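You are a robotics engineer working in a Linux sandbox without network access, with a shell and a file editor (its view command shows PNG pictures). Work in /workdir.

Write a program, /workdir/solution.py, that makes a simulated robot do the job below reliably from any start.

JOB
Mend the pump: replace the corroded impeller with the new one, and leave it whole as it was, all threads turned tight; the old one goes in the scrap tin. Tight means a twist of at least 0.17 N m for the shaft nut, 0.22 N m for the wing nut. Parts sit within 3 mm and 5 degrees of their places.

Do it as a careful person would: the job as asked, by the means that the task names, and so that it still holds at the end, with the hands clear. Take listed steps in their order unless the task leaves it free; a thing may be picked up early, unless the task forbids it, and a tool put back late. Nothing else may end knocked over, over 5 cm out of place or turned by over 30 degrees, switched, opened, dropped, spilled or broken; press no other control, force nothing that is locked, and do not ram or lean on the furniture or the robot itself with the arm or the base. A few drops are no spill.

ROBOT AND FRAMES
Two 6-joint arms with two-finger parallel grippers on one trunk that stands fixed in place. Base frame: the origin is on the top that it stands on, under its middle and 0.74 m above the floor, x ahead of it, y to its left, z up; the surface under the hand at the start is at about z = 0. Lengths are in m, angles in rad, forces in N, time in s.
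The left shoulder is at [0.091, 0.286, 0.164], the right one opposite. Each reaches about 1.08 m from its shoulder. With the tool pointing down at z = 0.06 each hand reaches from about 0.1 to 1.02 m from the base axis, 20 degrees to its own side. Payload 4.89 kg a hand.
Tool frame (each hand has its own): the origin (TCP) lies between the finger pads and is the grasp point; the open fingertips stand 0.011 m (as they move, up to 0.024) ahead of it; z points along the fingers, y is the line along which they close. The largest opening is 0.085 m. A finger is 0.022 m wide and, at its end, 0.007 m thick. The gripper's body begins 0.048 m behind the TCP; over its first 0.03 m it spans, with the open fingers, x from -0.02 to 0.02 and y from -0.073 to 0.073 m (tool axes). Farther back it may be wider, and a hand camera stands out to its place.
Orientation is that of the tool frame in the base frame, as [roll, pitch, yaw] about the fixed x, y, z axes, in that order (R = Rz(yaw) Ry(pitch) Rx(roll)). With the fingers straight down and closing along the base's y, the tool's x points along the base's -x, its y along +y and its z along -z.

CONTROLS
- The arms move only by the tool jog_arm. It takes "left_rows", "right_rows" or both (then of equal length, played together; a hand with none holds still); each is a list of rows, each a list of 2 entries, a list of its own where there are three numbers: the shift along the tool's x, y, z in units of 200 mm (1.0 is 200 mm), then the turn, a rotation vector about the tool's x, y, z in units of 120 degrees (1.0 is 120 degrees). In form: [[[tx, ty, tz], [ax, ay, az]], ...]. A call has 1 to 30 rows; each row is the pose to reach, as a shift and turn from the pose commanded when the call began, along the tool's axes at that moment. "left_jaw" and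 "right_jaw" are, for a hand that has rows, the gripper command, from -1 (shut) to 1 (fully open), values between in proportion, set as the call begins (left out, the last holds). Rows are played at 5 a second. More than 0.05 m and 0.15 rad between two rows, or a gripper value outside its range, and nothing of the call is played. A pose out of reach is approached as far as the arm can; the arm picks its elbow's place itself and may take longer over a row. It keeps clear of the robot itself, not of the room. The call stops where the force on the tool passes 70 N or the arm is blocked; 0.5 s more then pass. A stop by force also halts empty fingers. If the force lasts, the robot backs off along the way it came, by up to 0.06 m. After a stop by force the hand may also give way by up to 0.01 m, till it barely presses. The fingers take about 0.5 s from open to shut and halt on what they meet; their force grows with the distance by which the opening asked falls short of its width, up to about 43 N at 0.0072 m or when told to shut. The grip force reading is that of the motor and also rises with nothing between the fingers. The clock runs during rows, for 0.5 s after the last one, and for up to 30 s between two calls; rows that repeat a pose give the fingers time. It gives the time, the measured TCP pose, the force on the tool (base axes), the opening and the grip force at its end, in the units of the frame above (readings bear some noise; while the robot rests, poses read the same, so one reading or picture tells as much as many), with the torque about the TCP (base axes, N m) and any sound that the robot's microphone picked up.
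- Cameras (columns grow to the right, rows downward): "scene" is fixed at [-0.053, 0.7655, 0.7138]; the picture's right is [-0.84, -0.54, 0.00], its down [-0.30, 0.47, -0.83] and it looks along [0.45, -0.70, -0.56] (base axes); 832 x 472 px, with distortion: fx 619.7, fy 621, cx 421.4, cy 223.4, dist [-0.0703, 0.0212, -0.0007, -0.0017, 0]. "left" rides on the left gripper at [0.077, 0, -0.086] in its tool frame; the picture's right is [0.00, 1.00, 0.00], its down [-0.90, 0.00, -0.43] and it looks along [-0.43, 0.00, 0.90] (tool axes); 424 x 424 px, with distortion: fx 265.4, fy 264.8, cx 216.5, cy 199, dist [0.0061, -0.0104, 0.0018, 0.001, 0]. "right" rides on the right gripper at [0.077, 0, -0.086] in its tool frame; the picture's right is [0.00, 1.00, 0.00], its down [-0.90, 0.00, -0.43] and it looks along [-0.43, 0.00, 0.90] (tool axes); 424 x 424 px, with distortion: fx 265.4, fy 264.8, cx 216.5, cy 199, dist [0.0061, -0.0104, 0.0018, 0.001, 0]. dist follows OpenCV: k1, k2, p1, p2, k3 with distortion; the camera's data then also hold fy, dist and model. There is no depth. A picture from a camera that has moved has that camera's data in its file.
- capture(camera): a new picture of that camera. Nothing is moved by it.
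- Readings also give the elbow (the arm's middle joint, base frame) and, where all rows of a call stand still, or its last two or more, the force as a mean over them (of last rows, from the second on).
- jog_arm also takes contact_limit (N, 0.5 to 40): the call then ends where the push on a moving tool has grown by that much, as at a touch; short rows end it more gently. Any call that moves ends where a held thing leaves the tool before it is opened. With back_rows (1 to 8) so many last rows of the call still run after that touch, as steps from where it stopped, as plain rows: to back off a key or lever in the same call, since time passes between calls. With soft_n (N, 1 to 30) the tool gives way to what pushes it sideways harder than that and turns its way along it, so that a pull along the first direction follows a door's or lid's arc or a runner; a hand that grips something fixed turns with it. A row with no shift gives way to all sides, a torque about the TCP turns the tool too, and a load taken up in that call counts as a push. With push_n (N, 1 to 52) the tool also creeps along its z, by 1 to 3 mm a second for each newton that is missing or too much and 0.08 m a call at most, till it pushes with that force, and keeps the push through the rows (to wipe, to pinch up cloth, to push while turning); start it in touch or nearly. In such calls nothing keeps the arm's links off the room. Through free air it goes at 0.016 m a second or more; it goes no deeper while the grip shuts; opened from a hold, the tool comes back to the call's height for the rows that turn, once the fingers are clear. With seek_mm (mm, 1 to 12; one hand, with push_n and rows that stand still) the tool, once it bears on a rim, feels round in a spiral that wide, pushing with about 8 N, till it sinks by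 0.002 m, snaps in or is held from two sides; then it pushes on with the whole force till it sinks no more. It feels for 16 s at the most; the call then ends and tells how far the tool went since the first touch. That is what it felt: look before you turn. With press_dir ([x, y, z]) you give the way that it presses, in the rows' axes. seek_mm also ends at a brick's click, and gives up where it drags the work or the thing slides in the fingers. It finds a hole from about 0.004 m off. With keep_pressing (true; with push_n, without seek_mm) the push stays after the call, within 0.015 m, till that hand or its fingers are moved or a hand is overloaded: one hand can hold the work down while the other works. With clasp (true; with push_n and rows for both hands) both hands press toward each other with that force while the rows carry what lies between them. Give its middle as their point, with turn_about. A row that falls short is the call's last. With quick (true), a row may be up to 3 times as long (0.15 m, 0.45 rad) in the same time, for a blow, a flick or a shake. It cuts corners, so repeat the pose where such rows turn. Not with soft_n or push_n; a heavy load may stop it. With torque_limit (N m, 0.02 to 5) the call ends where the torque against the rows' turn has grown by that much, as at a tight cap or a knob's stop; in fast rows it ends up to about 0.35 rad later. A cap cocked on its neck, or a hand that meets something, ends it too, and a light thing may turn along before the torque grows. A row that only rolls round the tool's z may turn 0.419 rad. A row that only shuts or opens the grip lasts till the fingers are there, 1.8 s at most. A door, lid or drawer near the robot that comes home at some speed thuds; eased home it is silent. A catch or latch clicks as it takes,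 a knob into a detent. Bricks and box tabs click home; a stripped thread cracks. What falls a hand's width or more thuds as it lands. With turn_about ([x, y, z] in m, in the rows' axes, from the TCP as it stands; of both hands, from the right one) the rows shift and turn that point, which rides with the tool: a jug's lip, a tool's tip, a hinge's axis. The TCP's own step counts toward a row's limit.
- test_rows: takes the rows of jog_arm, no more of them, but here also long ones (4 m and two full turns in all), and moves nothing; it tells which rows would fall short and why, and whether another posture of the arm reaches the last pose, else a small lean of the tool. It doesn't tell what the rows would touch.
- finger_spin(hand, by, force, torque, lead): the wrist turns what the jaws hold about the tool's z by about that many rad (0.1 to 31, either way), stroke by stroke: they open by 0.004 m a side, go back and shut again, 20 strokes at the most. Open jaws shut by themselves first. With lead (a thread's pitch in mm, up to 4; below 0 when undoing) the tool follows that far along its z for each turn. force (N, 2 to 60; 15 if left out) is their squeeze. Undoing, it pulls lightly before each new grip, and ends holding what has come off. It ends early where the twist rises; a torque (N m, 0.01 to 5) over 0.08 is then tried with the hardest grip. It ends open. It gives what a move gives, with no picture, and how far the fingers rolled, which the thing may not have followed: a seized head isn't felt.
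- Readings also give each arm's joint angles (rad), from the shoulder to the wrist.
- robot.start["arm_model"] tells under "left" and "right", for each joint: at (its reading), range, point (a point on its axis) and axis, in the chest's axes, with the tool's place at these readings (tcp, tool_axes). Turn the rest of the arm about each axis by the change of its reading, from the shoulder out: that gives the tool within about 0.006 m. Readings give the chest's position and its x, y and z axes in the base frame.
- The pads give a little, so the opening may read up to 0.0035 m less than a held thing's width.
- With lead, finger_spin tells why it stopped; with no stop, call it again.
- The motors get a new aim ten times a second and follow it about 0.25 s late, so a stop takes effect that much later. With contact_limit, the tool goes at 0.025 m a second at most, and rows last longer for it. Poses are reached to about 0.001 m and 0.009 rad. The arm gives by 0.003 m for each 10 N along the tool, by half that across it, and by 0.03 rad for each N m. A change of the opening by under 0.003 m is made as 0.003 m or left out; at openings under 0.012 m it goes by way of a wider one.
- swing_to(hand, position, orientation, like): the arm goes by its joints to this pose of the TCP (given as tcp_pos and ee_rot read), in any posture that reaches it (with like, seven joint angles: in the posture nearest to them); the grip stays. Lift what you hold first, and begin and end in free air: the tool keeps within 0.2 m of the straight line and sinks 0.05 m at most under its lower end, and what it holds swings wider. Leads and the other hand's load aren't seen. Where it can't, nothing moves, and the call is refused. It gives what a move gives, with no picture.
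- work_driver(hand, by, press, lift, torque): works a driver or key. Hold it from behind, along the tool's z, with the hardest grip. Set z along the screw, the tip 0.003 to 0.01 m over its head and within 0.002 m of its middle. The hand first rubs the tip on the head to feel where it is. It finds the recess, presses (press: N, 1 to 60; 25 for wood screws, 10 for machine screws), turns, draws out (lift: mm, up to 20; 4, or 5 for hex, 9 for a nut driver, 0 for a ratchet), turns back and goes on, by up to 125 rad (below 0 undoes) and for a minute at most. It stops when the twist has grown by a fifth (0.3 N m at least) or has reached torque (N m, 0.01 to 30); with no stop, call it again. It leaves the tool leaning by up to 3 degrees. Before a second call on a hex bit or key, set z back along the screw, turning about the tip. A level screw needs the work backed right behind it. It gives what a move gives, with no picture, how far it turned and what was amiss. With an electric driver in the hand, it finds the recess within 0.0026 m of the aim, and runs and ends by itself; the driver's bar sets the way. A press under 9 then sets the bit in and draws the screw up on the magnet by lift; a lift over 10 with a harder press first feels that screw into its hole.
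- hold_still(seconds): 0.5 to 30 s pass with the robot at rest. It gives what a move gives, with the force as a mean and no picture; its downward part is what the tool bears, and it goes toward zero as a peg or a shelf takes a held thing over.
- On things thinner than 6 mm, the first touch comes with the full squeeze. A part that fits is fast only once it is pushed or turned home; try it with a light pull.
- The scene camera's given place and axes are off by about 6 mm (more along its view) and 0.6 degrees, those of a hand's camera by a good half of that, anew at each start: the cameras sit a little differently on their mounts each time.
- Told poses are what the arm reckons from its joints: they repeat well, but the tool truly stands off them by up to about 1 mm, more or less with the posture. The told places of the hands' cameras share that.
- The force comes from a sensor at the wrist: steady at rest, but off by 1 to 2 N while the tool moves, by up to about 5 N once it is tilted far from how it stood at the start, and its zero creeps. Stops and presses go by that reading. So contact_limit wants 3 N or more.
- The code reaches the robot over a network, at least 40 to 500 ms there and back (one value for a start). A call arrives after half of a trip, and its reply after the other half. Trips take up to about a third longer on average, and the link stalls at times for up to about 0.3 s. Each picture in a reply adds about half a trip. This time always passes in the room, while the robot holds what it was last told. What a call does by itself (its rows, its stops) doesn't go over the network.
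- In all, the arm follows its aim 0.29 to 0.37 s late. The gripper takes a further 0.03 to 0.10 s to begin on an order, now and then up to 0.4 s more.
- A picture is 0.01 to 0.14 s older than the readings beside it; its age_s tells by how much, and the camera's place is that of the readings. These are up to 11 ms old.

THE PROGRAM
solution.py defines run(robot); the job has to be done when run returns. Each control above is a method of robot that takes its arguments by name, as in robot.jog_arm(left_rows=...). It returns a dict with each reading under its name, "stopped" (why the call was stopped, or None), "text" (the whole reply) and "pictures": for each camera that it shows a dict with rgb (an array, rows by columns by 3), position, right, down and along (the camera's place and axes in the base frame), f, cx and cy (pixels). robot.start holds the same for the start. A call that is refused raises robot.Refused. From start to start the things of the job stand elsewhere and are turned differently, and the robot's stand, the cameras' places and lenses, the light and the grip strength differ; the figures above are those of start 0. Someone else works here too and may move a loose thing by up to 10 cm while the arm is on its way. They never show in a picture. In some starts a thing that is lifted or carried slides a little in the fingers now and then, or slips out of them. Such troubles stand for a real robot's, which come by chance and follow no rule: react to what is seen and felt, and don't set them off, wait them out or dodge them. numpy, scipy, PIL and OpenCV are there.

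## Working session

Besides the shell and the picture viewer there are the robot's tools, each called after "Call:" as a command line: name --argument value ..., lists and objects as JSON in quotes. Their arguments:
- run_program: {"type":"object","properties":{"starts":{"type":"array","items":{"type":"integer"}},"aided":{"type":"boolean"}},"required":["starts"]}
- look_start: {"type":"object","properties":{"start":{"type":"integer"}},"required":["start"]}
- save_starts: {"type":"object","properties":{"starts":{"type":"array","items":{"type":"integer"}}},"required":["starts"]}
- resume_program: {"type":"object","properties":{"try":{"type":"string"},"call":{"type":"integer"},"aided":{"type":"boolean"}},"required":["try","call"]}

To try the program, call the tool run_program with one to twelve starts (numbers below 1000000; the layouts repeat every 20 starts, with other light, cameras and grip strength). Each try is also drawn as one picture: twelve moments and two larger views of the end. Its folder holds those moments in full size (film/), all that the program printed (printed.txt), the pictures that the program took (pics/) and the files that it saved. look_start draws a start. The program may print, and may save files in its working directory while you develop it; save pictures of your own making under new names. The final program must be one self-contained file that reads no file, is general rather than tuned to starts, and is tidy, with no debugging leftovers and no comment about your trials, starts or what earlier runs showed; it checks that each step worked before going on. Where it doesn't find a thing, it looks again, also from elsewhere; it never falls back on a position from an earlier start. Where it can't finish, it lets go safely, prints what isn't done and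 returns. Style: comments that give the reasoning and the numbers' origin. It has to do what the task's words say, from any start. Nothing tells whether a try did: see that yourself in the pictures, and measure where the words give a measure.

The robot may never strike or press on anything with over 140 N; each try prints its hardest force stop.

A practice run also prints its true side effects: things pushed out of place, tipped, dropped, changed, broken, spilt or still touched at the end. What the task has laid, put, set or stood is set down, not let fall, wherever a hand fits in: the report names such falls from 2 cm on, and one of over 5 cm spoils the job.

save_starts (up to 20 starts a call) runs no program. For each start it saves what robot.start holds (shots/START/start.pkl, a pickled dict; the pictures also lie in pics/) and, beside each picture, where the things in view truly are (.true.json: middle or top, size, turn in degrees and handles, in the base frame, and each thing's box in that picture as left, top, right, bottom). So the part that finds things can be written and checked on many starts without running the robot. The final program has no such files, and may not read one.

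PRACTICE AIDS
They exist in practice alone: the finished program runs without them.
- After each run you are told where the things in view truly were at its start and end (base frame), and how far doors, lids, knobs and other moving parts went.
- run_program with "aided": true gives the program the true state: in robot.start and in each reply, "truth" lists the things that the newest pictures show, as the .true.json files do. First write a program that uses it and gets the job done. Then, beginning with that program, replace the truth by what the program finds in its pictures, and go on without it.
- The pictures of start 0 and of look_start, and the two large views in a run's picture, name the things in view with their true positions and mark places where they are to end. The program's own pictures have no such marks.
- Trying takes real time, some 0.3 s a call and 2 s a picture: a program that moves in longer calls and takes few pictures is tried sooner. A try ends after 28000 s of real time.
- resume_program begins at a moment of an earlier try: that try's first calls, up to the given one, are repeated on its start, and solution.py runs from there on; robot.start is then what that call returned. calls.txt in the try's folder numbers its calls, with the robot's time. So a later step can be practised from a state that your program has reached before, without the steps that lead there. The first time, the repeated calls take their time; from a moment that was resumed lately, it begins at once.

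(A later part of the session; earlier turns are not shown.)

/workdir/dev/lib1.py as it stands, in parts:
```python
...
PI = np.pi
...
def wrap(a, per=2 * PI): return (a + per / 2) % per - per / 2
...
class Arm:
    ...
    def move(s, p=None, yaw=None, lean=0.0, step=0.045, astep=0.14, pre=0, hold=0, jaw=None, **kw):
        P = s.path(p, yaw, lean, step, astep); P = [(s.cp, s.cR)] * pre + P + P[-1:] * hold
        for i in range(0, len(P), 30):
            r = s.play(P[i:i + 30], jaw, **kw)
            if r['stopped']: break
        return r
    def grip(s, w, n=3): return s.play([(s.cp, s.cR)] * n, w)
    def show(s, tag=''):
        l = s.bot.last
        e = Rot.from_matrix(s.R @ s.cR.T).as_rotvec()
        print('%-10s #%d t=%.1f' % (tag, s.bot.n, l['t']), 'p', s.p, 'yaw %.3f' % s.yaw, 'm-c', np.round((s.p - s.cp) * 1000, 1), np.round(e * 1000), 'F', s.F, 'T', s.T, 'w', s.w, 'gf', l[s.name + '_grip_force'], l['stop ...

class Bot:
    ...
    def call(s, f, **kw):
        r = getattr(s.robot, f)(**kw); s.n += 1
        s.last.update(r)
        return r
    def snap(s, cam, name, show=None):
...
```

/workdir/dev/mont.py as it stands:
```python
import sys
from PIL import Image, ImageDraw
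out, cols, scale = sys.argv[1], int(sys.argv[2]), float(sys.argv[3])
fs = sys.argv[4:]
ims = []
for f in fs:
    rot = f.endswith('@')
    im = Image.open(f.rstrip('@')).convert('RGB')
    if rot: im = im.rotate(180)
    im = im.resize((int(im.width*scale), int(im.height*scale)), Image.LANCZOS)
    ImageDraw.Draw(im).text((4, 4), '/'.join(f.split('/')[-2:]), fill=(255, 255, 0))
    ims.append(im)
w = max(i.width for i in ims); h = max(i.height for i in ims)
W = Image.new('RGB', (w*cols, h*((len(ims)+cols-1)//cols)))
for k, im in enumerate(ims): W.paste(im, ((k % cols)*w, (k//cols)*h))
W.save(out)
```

```bash
cd /workdir; d=$(ls -d runs/* | tail -1); echo $d; cat $d/printed.txt | cut -c1-170 | head -70;  python3 dev/mont.py tmp/a.png 4 1.1 $d/diff_grip.png $d/diff_lift2.png $d/nut0.png $d/nut1.png $d/nut_grip.png $d/shaft_up.png $d/old0.png $d/old1.png $d/old_lift.png $d/bare?.png
```

```text
runs/009_start0
diff       #4 t=350.8 p [0.2897 0.1498 0.1813] yaw -1.571 m-c [-0.3 -0.2  0.3] [-0.  2.  1.] F [-0.3  0.   0.1] T [ 0.   -0.05  0.  ] w 0.0419 gf 43.2 
lift       #6 t=353.3 p [0.2896 0.1493 0.2103] yaw -1.571 m-c [-0.4 -0.7  0.3] [-0.  2.  1.] F [-0.3 -0.4 -0.6] T [ 0.05 -0.05 -0.02] w 0.0419 gf 42.9 
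   T diffuser plate [[0.29, 0.15, 0.191], [0.094, 0.094, 0.027], -90.0, 0, [0.177, 0.204]]
lift       #8 t=354.8 p [0.2895 0.1495 0.2596] yaw -1.571 m-c [-0.5 -0.5 -0.4] [-0.  2.  1.] F [-0.7 -0.5 -0.6] T [ 0.05 -0.11 -0.02] w 0.0419 gf 42.8 
   T diffuser plate [[0.289, 0.15, 0.24], [0.094, 0.094, 0.027], -90.0, 0, [0.226, 0.253]]
over       #12 t=359.4 p [0.4995 0.199  0.039 ] yaw -1.571 m-c [-0.5 -1.  -0. ] [ 0. -1.  1.] F [-0.8 -0.1  0. ] T [ 0.   -0.11  0.  ] w 0.0419 gf 42.6 
touch      #13 t=361.9 p [0.4995 0.1991 0.0332] yaw -1.570 m-c [-0.  -0.1  0.2] [0. 0. 0.] F [-0.2 -0.8  0.6] T [ 0.07 -0.07  0.  ] w 0.0419 gf 43.0 stopped in row 9 (lef
open       #14 t=363.4 p [0.4995 0.1991 0.0331] yaw -1.570 m-c [-0.  -0.1  0.1] [0. 0. 0.] F [-0.3 -0.7  0.5] T [ 0.08 -0.06 -0.01] w 0.06 gf 0.0 
   T diffuser plate [[0.499, 0.2, 0.014], [0.094, 0.094, 0.027], -90.0, 0, [0.0, 0.027]]
nut        #28 t=377.5 p [0.2899 0.1501 0.1844] yaw -3.142 m-c [-0.1  0.1  0.9] [ 0.  4. -3.] F [-1.  -2.7  1.7] T [ 0.02 -0.11  0.01] w 0.0248 gf 42.8 
loosen     #30 t=378.8 p [0.2899 0.1501 0.1844] yaw -3.112 m-c [-0.1  0.1  0.9] [ 1.  3. -7.] F [-1.1 -0.4  3.6] T [-0.01 -0.06 -0.11] w 0.0248 gf 42.4 
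loosen     #31 t=379.9 p [0.2899 0.1501 0.1844] yaw -3.082 m-c [-0.1  0.1  0.9] [ 0.  4. -6.] F [-1.1 -0.5  3.7] T [ 0.02 -0.06 -0.08] w 0.0248 gf 42.4 
loosen     #32 t=380.9 p [0.2899 0.1501 0.1844] yaw -3.052 m-c [-0.1  0.1  0.9] [-1.  3. -6.] F [-1.  -0.4  3.6] T [-0.02 -0.05 -0.09] w 0.0248 gf 42.6 
turned 0   #33 t=384.4 p [0.29   0.1501 0.1851] yaw 2.058 m-c [ 0.   0.1 -0.5] [ 2.  0. -4.] F [ 0.4 -0.5 -2.7] T [ 0.01 -0.04 -0.04] w 0.0248 gf 43.0 
   T shaft nut [[0.29, 0.15, 0.166], [0.025, 0.025, 0.016], -152.0, 0, [0.158, 0.174]]
   T corroded impeller [[0.29, 0.15, 0.144], [0.076, 0.076, 0.026], -90.0, 0, [0.131, 0.157]]
turned 1   #36 t=392.0 p [0.2899 0.1501 0.1856] yaw 2.058 m-c [-0.1  0.1 -1. ] [ 2. -3. -6.] F [-0.5 -0.8 -2.8] T [ 0.1  -0.1   0.02] w 0.0248 gf 42.5 
   T shaft nut [[0.29, 0.15, 0.167], [0.025, 0.025, 0.016], 146.0, 0, [0.159, 0.175]]
   T corroded impeller [[0.29, 0.15, 0.144], [0.076, 0.076, 0.026], -90.0, 0, [0.131, 0.157]]
turned 2   #39 t=399.5 p [0.2899 0.15   0.1867] yaw 2.058 m-c [-0.1  0.  -1. ] [ 1. -1. -2.] F [ 0.1 -0.2 -2.7] T [ 0.02 -0.01 -0.02] w 0.0248 gf 43.1 
turned 3   #41 t=406.9 p [0.2901 0.1498 0.1878] yaw 2.058 m-c [ 0.1 -0.2 -0.9] [-2.  1.  1.] F [ 2.7 -3.9 -2.8] T [-0.03 -0.01 -0.03] w 0.0248 gf 42.7 
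turned 4   #43 t=415.5 p [0.2899 0.1501 0.1883] yaw 2.058 m-c [-0.1  0.1 -1.4] [ 2.  1. -4.] F [ 0.4 -0.6 -3.1] T [ 0.01 -0.05  0.01] w 0.0248 gf 43.2 
turned 5   #45 t=424.5 p [0.2901 0.1499 0.1893] yaw 2.058 m-c [ 0.1 -0.1 -1.5] [-0.  0. -1.] F [ 0.2 -0.5 -4.4] T [ 0.   -0.11  0.01] w 0.0243 gf 42.4 
turned 6   #47 t=434.0 p [0.2899 0.1502 0.1903] yaw 2.058 m-c [-0.1  0.2 -1.5] [ 1.  1. -6.] F [ 0.3 -0.6 -3.1] T [ 0.   -0.06  0.02] w 0.024 gf 43.1 
turned 7   #49 t=441.4 p [0.2903 0.1502 0.1931] yaw 2.058 m-c [0.3 0.2 0.3] [ 2.  0. -6.] F [-0.9 -0.4 -0.7] T [ 0.03 -0.07 -0.01] w 0.0243 gf 42.8 
pull       #50 t=443.6 p [0.2902 0.1502 0.1936] yaw 2.058 m-c [ 0.2  0.2 -0.7] [ 2.  0. -6.] F [-0.2 -0.5 -0.4] T [ 0.06 -0.05 -0.01] w 0.0243 gf 43.1 
   T shaft nut [[0.29, 0.15, 0.173], [0.025, 0.025, 0.016], 131.0, 0, [0.165, 0.181]]
   T corroded impeller [[0.29, 0.15, 0.144], [0.076, 0.076, 0.026], -90.0, 0, [0.131, 0.157]]
up         #52 t=445.3 p [0.2895 0.1503 0.2294] yaw 2.058 m-c [-0.5  0.3  0.1] [ 2.  0. -6.] F [-0.5 -0.1 -0.6] T [ 0.   -0.09 -0.01] w 0.0243 gf 42.8 
   T shaft nut [[0.29, 0.15, 0.208], [0.025, 0.025, 0.016], 131.0, 0, [0.2, 0.216]]
over       #56 t=452.3 p [0.42   0.2804 0.0319] yaw 0.000 m-c [ 0.   0.4 -0.1] [-2. -1. -2.] F [-0.8  0.   0.1] T [ 0.   -0.11  0.  ] w 0.0243 gf 43.1 
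touch      #57 t=453.9 p [0.4204 0.2799 0.0288] yaw -0.002 m-c [ 0.  -0.   0.3] [0. 0. 0.] F [ 0.2 -0.2  1.1] T [ 0.04  0.01 -0.01] w 0.0243 gf 42.7 stopped in row 5 (lef
open       #58 t=455.4 p [0.4203 0.2799 0.0288] yaw -0.002 m-c [-0.1 -0.   0.3] [0. 0. 0.] F [ 0.  -0.3  0.7] T [ 0.05  0.   -0.01] w 0.0403 gf 0.1 
   T shaft nut [[0.42, 0.28, 0.008], [0.025, 0.025, 0.016], 14.0, 0, [0.0, 0.016]]
old down   #70 t=470.6 p [0.2903 0.1497 0.17  ] yaw -1.571 m-c [ 0.3 -0.3  0. ] [ 2. -2. -4.] F [-0.5 -0.8  0.6] T [ 0.12 -0.07  0.  ] w 0.04 gf 0.1 
old grip   #71 t=472.0 p [0.2903 0.1497 0.1701] yaw -1.571 m-c [ 0.3 -0.3  0.1] [-0. -2. -4.] F [-0.5 -0.6  1.2] T [ 0.12 -0.07 -0.01] w 0.0259 gf 43.0 
old lift   #73 t=473.3 p [0.2903 0.1497 0.1725] yaw -1.571 m-c [ 0.3 -0.3 -0.5] [ 2. -2. -4.] F [-0.8 -0.2 -1.7] T [ 0.03 -0.1   0.  ] w 0.0259 gf 42.7 
old lift   #74 t=474.4 p [0.2902 0.1498 0.1757] yaw -1.571 m-c [ 0.2 -0.2 -0.3] [ 2. -2. -4.] F [-0.2  0.2 -1.9] T [-0.04 -0.02  0.01] w 0.0259 gf 43.3 
old lift   #75 t=475.5 p [0.29   0.1498 0.1796] yaw -1.571 m-c [ 0.  -0.2  0.6] [ 2. -2. -4.] F [-0.7 -0.7 -2. ] T [ 0.09 -0.1  -0.02] w 0.0259 gf 42.6 
old lift   #76 t=476.6 p [0.2901 0.1497 0.182 ] yaw -1.571 m-c [ 0.1 -0.3 -0. ] [ 2. -2. -4.] F [-0.5 -0.4 -1.6] T [ 0.05 -0.08 -0.01] w 0.0259 gf 42.3 
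old lift   #77 t=477.6 p [0.29   0.1497 0.1854] yaw -1.571 m-c [ 0.  -0.3  0.4] [ 2. -2. -4.] F [-0.3  0.  -2. ] T [-0.01 -0.04 -0.01] w 0.0259 gf 42.6 
old lift   #78 t=478.7 p [0.2897 0.15   0.1884] yaw -1.571 m-c [-0.3  0.   0.4] [ 2. -2. -4.] F [-0.9 -0.5 -1.5] T [ 0.08 -0.16 -0.02] w 0.0259 gf 42.8 
old lift   #79 t=480.2 p [0.2896 0.15   0.2199] yaw -1.571 m-c [-0.4  0.  -0.1] [ 2. -2. -4.] F [-0.5 -0.9 -2.5] T [ 0.14 -0.08 -0.01] w 0.0259 gf 43.0 
   T corroded impeller [[0.29, 0.15, 0.194], [0.076, 0.076, 0.026], -90.0, 0, [0.181, 0.207]]
over       #83 t=485.5 p [ 0.2789 -0.1947  0.048 ] yaw -1.571 m-c [-1.1  0.3 -1. ] [-0. -2. -4.] F [-0.7  0.3 -1.6] T [-0.04 -0.11  0.  ] w 0.0259 gf 42.9 
touch      #84 t=487.5 p [ 0.2786 -0.1948  0.0437] yaw -1.573 m-c [-0.1 -0.1 -0.3] [0. 0. 0.] F [-0.8 -0.6 -1. ] T [ 0.07 -0.12  0.02] w 0.0259 gf 42.6 stopped in row 7 (
open       #85 t=489.0 p [ 0.2786 -0.1948  0.0437] yaw -1.573 m-c [-0.1 -0.1 -0.3] [ 0.  0. -2.] F [-0.8 -0.6  0.9] T [ 0.07 -0.13  0.02] w 0.04 gf 0.1 
   T corroded impeller [[0.279, -0.194, 0.017], [0.076, 0.076, 0.026], -90.0, 0, [0.004, 0.03]]
end        #97 t=504.6 p [0.2915 0.1501 0.2595] yaw -1.571 m-c [ 1.5  0.1 -0.5] [ 2.  4. -3.] F [-0.5 -0.5  0.1] T [ 0.06 -0.08  0.  ] w 0.0851 gf 0.1 
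   T new impeller [[0.264, -0.03, 0.013], [0.076, 0.076, 0.026], 110.0, 0, [0.0, 0.026]]
   T diffuser plate [[0.499, 0.2, 0.014], [0.094, 0.094, 0.027], -90.0, 0, [0.0, 0.027]]
   T pump cover [[0.464, 0.52, 0.026], [0.15, 0.141, 0.052], -90.0, 0, [0.0, 0.052]]
   T shaft nut [[0.42, 0.28, 0.008], [0.025, 0.025, 0.016], 14.0, 0, [0.0, 0.016]]
   T wing nut [[0.34, 0.37, 0.011], [0.036, 0.018, 0.022], 90.0, 0, [0.0, 0.022]]
   T wing nut [[0.4, 0.37, 0.011], [0.036, 0.018, 0.022], 88.0, 0, [0.0, 0.022]]
   T wing nut [[0.46, 0.37, 0.011], [0.036, 0.018, 0.022], 91.0, 0, [0.0, 0.022]]
   T corroded impeller [[0.279, -0.194, 0.017], [0.076, 0.076, 0.026], -90.0, 0, [0.004, 0.03]]
   T scrap tin [[0.28, -0.195, 0.004], [0.118, 0.118], -90.0]
   T scrap tin [[0.28, -0.195, 0.015], [0.13, 0.13, 0.03], -90.0, 0, [0.0, 0.03]]
   T leaflet [[0.531, -0.176, 0.133], [0.42, 0.193, 0.265], -106.0, 0, [0.0, 0.265]]
```

View /workdir/tmp/a.png

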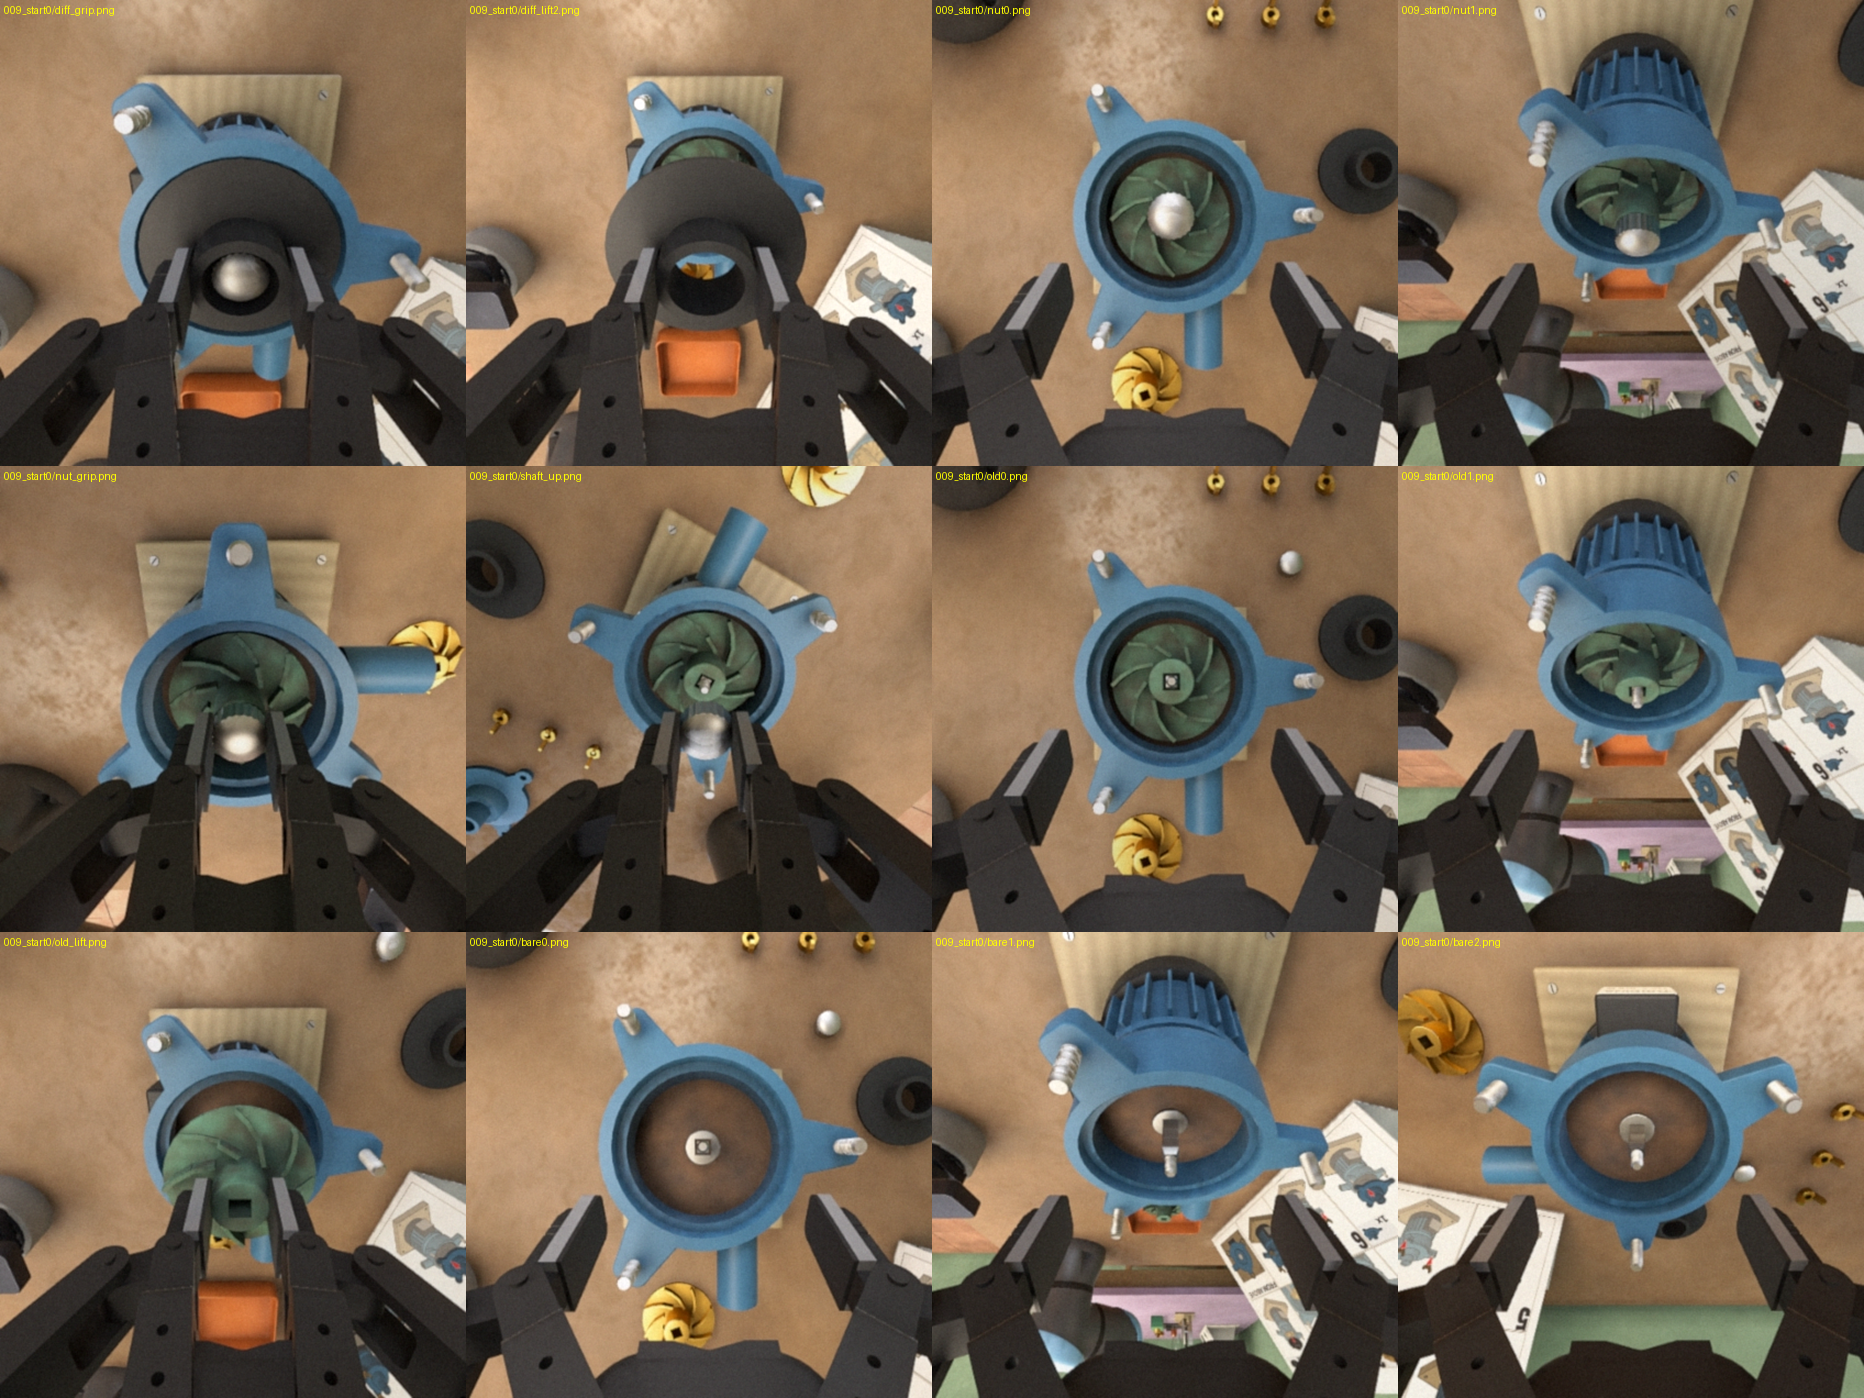

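```bash
cd /workdir; tail -2 runs/009_start0/calls.txt; head -3 runs/009_start0/calls.txt; cat > dev/e9.py <<'EOF'
CAM = 'left'
def find(b, name, near=None):
    r = b.call('capture', camera=CAM)
    ts = [t for t in r['truth'] if t['name'] == name and 'centre' in t]
    if near is not None: ts.sort(key=lambda t: np.linalg.norm(np.array(t['centre'][:2]) - near))
    print('   found', ts[0]['centre'], ts[0]['yaw'], ts[0]['tilt'])
    return np.array(ts[0]['centre'][:2]), np.radians(ts[0]['yaw'])
def settle(A, p, yaw):
    for k in range(2):
        e = np.array(p) - A.p; e[2] = 0
        if np.linalg.norm(e) < 0.00025: break
        A.move(A.cp + e, yaw, hold=1)
def pick(b, A, name, xy, z, w, per, off, tag, want=0.0):
    A.move([*A.cp[:2], 0.26]); A.move([*xy, 0.26], want, jaw=w); A.move([*xy, 0.10])
    xy, yw = find(b, name, xy)
    yaw = want + wrap(yw + off - want, per) if per else want
    A.move([*xy, 0.07], yaw, hold=1); b.snap(CAM, tag + '_pre')
    A.move([*xy, z], step=0.02, hold=1); settle(A, [*xy, z], yaw); A.grip(0); A.show('pick ' + tag); b.snap(CAM, tag + '_grip')
    A.move([*xy, 0.26]); b.snap(CAM, tag + '_held', [name])
    return yaw - yw
def probe(b, A, xy, yaw, z0, z1, tag, back=True, lim=4):
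    A.move([*xy, z0], yaw, hold=1); settle(A, [*xy, z0], yaw); A.show('  from')
    A.move([*A.cp[:2], z1], step=0.0015, contact_limit=lim); A.show(tag)
    if back: A.move([*A.cp[:2], z0], step=0.01)
def screw(b, A, xy, y0, stroke, pitch, w, name, n=20):
    z = A.p[2]
    A.move([*A.cp[:2], z - 0.0012 - pitch * stroke / 6.28], y0 - stroke, astep=0.2); A.show('first')
    b.snap(CAM, name[:4] + '_first', [name])
    z = A.p[2]
    A.move([*A.cp[:2], z + 0.0015], hold=2); A.show('pull')
    if A.F[2] > -2:
        A.move([*A.cp[:2], z + 0.001], y0, astep=0.3); A.move([*A.cp[:2], z - 0.002], hold=1); A.show('again')
        A.move([*A.cp[:2], z - 0.002 - pitch * stroke / 6.28], y0 - stroke, astep=0.2); A.show('second')
        z = A.p[2]
        A.move([*A.cp[:2], z + 0.0015], hold=2); A.show('pull')
        if A.F[2] > -2: return False
    for k in range(n):
        A.move([*xy, z], y0, astep=0.44, pre=2, jaw=w, quick=True)
        A.grip(0, 2)
        z -= pitch * stroke / 6.28
        r = A.move([*xy, z], y0 - stroke, astep=0.14 if k > n - 10 else 0.4, torque_limit=0.07, quick=k <= n - 10); A.show('on %d' % k)
        if r['stopped']: break
    b.snap(CAM, name[:4] + '_seat', [name])
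    for k in range(14):
        A.move(None, A.yaw - 0.03, hold=2); A.show('tight')
        if abs(A.T[2]) > 0.4: break
    A.grip(w); A.show('let go'); A.grip(0); A.show('regrip')
    for k in range(6):
        A.move(None, A.yaw + 0.015, hold=2); A.show('back')
    for k in range(8):
        A.move(None, A.yaw - 0.03, hold=2); A.show('retight')
        if abs(A.T[2]) > 0.4: break
    A.grip(w); A.move(A.cp + [0, 0, 0.05]); b.snap(CAM, name[:4] + '_done', [name])
    return True
def run(robot):
    b = Bot(robot); A = b.L
    c = np.array([0.29, 0.15])
    rel = pick(b, A, 'new impeller', [0.264, -0.03], 0.039, 0.045, PI / 2, 0, 'new', want=0.3)
    print('rel', rel)
    A.move([*c, 0.26], -PI / 2); b.snap(CAM, 'new_over', ['new'])
    A.move([*c, 0.21]); b.snap(CAM, 'new_over2', ['new'])
    for d, dy in [((0.0025, 0), 0), ((0.0012, 0), 0), ((0, 0.0012), 0), ((0, 0), 0.2), ((0, 0), 0.1)]:
        probe(b, A, c + d, -PI / 2 + dy, 0.206, 0.165, 'imp %s %s' % (d, dy))
    b.snap(CAM, 'new_after', ['new'])
    probe(b, A, c, -PI / 2, 0.206, 0.165, 'imp', back=False)
    b.snap(CAM, 'new_in', ['new']); A.grip(0.04); A.move([*c, 0.24]); b.snap(CAM, 'new_in2', ['new'])
    pick(b, A, 'shaft nut', [0.42, 0.28], 0.0265, 0.045, 0, 0, 'shaft')
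    A.move([*c, 0.23], 2.0, astep=0.3, quick=True)
    for d in [(0.002, 0), (0.001, 0)]:
        probe(b, A, c + d, 2.0, 0.196, 0.183, 'nut %s' % (d,))
    probe(b, A, c, 2.0, 0.196, 0.183, 'nut', back=False, lim=3); b.snap(CAM, 'shaft_on', ['shaft'])
    screw(b, A, c, 2.0, 5.2, 0.001, 0.036, 'shaft nut', n=12)
    pick(b, A, 'diffuser plate', [0.5, 0.2], 0.033, 0.06, 0, 0, 'diff', want=-PI / 2)
    A.move([*c, 0.26], -PI / 2)
    for d in [(0.002, 0), (0.001, 0)]:
        probe(b, A, c + d, -PI / 2, 0.21, 0.175, 'diff %s' % (d,))
    probe(b, A, c, -PI / 2, 0.21, 0.175, 'diff', back=False); A.grip(0.06); A.move([*c, 0.24]); b.snap(CAM, 'diff_in', ['diff'])
    A.move([*c, 0.28]); A.move([0.45, 0.52, 0.28], PI / 2, jaw=0.06); A.move([0.45, 0.52, 0.11]); b.snap(CAM, 'cover_pre', ['cover'])
    A.move([0.4496, 0.5195, 0.058], step=0.02, hold=1); A.grip(0); A.show('cover'); b.snap(CAM, 'cover_grip')
    A.move([0.45, 0.52, 0.28]); A.move([*c, 0.28]); b.snap(CAM, 'cover_over', ['cover'])
    for d, dy in [((0.002, 0), 0), ((0.001, 0), 0), ((0, 0), 0.025), ((0, 0), 0.012)]:
        probe(b, A, c + d, PI / 2 + dy, 0.24, 0.208, 'cover %s %s' % (d, dy))
    probe(b, A, c, PI / 2, 0.24, 0.208, 'cover', back=False); A.grip(0.06); A.move([*c, 0.26]); b.snap(CAM, 'cover_in', ['cover'])
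    n = c + [0.074, 0]
    pick(b, A, 'wing nut', [0.34, 0.37], 0.0255, 0.046, PI, 0, 'wing', want=PI / 2)
    A.move([*n, 0.26], PI / 2)
    for d in [(0.002, 0), (0.001, 0)]:
        probe(b, A, n + d, PI / 2, 0.203, 0.19, 'wing %s' % (d,))
    probe(b, A, n, PI / 2, 0.203, 0.19, 'wing', back=False, lim=3); b.snap(CAM, 'wing_on', ['wing'])
    screw(b, A, n, PI / 2, PI, 0.00125, 0.046, 'wing nut', n=18)
EOF
cat dev/lib1.py dev/e9.py > solution.py
```

```text
272 504.6 s jog_arm
273 504.7 s capture
1 4.3 s jog_arm
2 4.4 s capture
3 7.0 s jog_arm
```

Call:
resume_program --try "009_start0" --call 273 --aided true

```text
start 0: the program ran to its end; ended at 1006 s after 301 calls; force stops 0; side effects: none; picture: runs/010_start0/film.png
truly, at the start (base frame, m): new impeller middle [0.264, -0.03, 0.013], turned 110.0 degrees; pump cover middle [0.304, 0.15, 0.181], turned -90.0 degrees; wing nut middle [0.364, 0.15, 0.174], turned -90.0 degrees; wing nut middle [0.253, 0.214, 0.174], turned -90.0 degrees; wing nut middle [0.253, 0.086, 0.174], turned -90.0 degrees; scrap tin top [0.28, -0.195, 0.004], turned -90.0 degrees; leaflet middle [0.531, -0.176, 0.133], turned -106.0 degrees
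truly, at the end (base frame, m): diffuser plate middle [0.291, 0.15, 0.162], turned -90.0 degrees; pump cover middle [0.305, 0.151, 0.181], turned -90.0 degrees; shaft nut middle [0.29, 0.15, 0.165], turned 107.0 degrees; wing nut middle [0.364, 0.15, 0.174], turned 54.0 degrees; wing nut middle [0.4, 0.37, 0.011], turned 88.0 degrees; wing nut middle [0.46, 0.37, 0.011], turned 91.0 degrees; corroded impeller middle [0.279, -0.194, 0.017], turned -90.0 degrees; scrap tin top [0.28, -0.195, 0.004], turned -90.0 degrees; leaflet middle [0.531, -0.176, 0.133], turned -106.0 degrees; scrap tin middle [0.28, -0.195, 0.015], turned -90.0 degrees
0.1502 0.1892] yaw 0.840 m-c [ 0.1 -0.1  0.2] [ 3. -1.  5.] F [-0.3  0.   1.2] T [0.02 0.   0.01] w 0.0179 gf 42.8 
back       #285 t=987.0 p [0.3642 0.1502 0.1892] yaw 0.855 m-c [ 0.1 -0.1  0.2] [ 3. -1. -3.] F [ 0.1 -0.2  0.2] T [ 0.05  0.   -0.09] w 0.0179 gf 42.6 
back       #286 t=988.2 p [0.3642 0.1503 0.1892] yaw 0.870 m-c [ 0.1 -0.   0.2] [ 4. -1. -2.] F [-0.6  0.3  1.5] T [ 0.03  0.   -0.07] w 0.0179 gf 43.1 
back       #287 t=989.5 p [0.3642 0.1503 0.1892] yaw 0.885 m-c [ 0.1 -0.   0.2] [ 3. -2. -0.] F [-0.4  0.   0.3] T [ 0.05 -0.09 -0.07] w 0.0179 gf 43.0 
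back       #288 t=990.8 p [0.3642 0.1503 0.1892] yaw 0.900 m-c [ 0.1 -0.   0.2] [ 4. -1.  3.] F [-0.6  0.3  0.1] T [ 0.   -0.1  -0.05] w 0.0179 gf 42.1 
back       #289 t=992.0 p [0.3642 0.1503 0.1892] yaw 0.915 m-c [ 0.1 -0.   0.2] [ 3. -1. -2.] F [-0.8  0.  -0.1] T [ 0.02 -0.09 -0.06] w 0.0179 gf 42.3 
back       #290 t=993.3 p [0.3642 0.1503 0.1892] yaw 0.930 m-c [ 0.1 -0.   0.2] [ 4. -1.  1.] F [-0.1  0.3  0.4] T [-0.02 -0.01 -0.05] w 0.0179 gf 42.7 
retight    #291 t=994.6 p [0.3642 0.1503 0.1892] yaw 0.900 m-c [ 0.1 -0.   0.2] [ 3. -2.  6.] F [ 0.7  0.4 -0.2] T [-0.07  0.08  0.09] w 0.0179 gf 42.8 
retight    #292 t=995.9 p [0.3642 0.1503 0.1892] yaw 0.870 m-c [ 0.1 -0.   0.2] [ 3. -3.  7.] F [ 0.4 -1.1  0.1] T [0.13 0.02 0.07] w 0.0179 gf 42.9 
retight    #293 t=997.1 p [0.3642 0.1503 0.1892] yaw 0.840 m-c [ 0.1 -0.   0.2] [ 3. -3.  4.] F [-0.5 -0.4  0.5] T [ 0.05 -0.12  0.05] w 0.0176 gf 42.9 
retight    #294 t=998.4 p [0.3642 0.1503 0.1892] yaw 0.810 m-c [ 0.1 -0.   0.2] [ 3. -2.  7.] F [-0.6  0.1  0.3] T [ 0.   -0.05  0.06] w 0.0176 gf 43.0 
retight    #295 t=999.7 p [0.3642 0.1503 0.1892] yaw 0.780 m-c [ 0.1 -0.   0.2] [ 3. -3.  1.] F [-0.2 -0.1  1.3] T [0.04 0.01 0.06] w 0.0176 gf 43.1 
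retight    #296 t=1001.0 p [0.3643 0.1503 0.1892] yaw 0.750 m-c [ 0.2 -0.   0.2] [ 2. -3.  6.] F [-0.3  0.2  0.2] T [-0.01 -0.08  0.08] w 0.0176 gf 42.3 
retight    #297 t=1002.2 p [0.3643 0.1503 0.1892] yaw 0.720 m-c [ 0.2 -0.   0.2] [ 2. -3.  6.] F [0.2 0.8 0.5] T [-0.13  0.01  0.11] w 0.0173 gf 42.6 
retight    #298 t=1003.5 p [0.3643 0.1503 0.1892] yaw 0.690 m-c [ 0.2 -0.   0.2] [ 2. -3.  3.] F [-0.7  0.3  0.6] T [-0.06 -0.01  0.13] w 0.0173 gf 42.7 
   T wing nut [[0.364, 0.15, 0.174], [0.036, 0.018, 0.022], 54.0, 0, [0.163, 0.185]]
   T wing nut [[0.4, 0.37, 0.011], [0.036, 0.018, 0.022], 88.0, 0, [0.0, 0.022]]
   T wing nut [[0.46, 0.37, 0.011], [0.036, 0.018, 0.022], 91.0, 0, [0.0, 0.022]]
```

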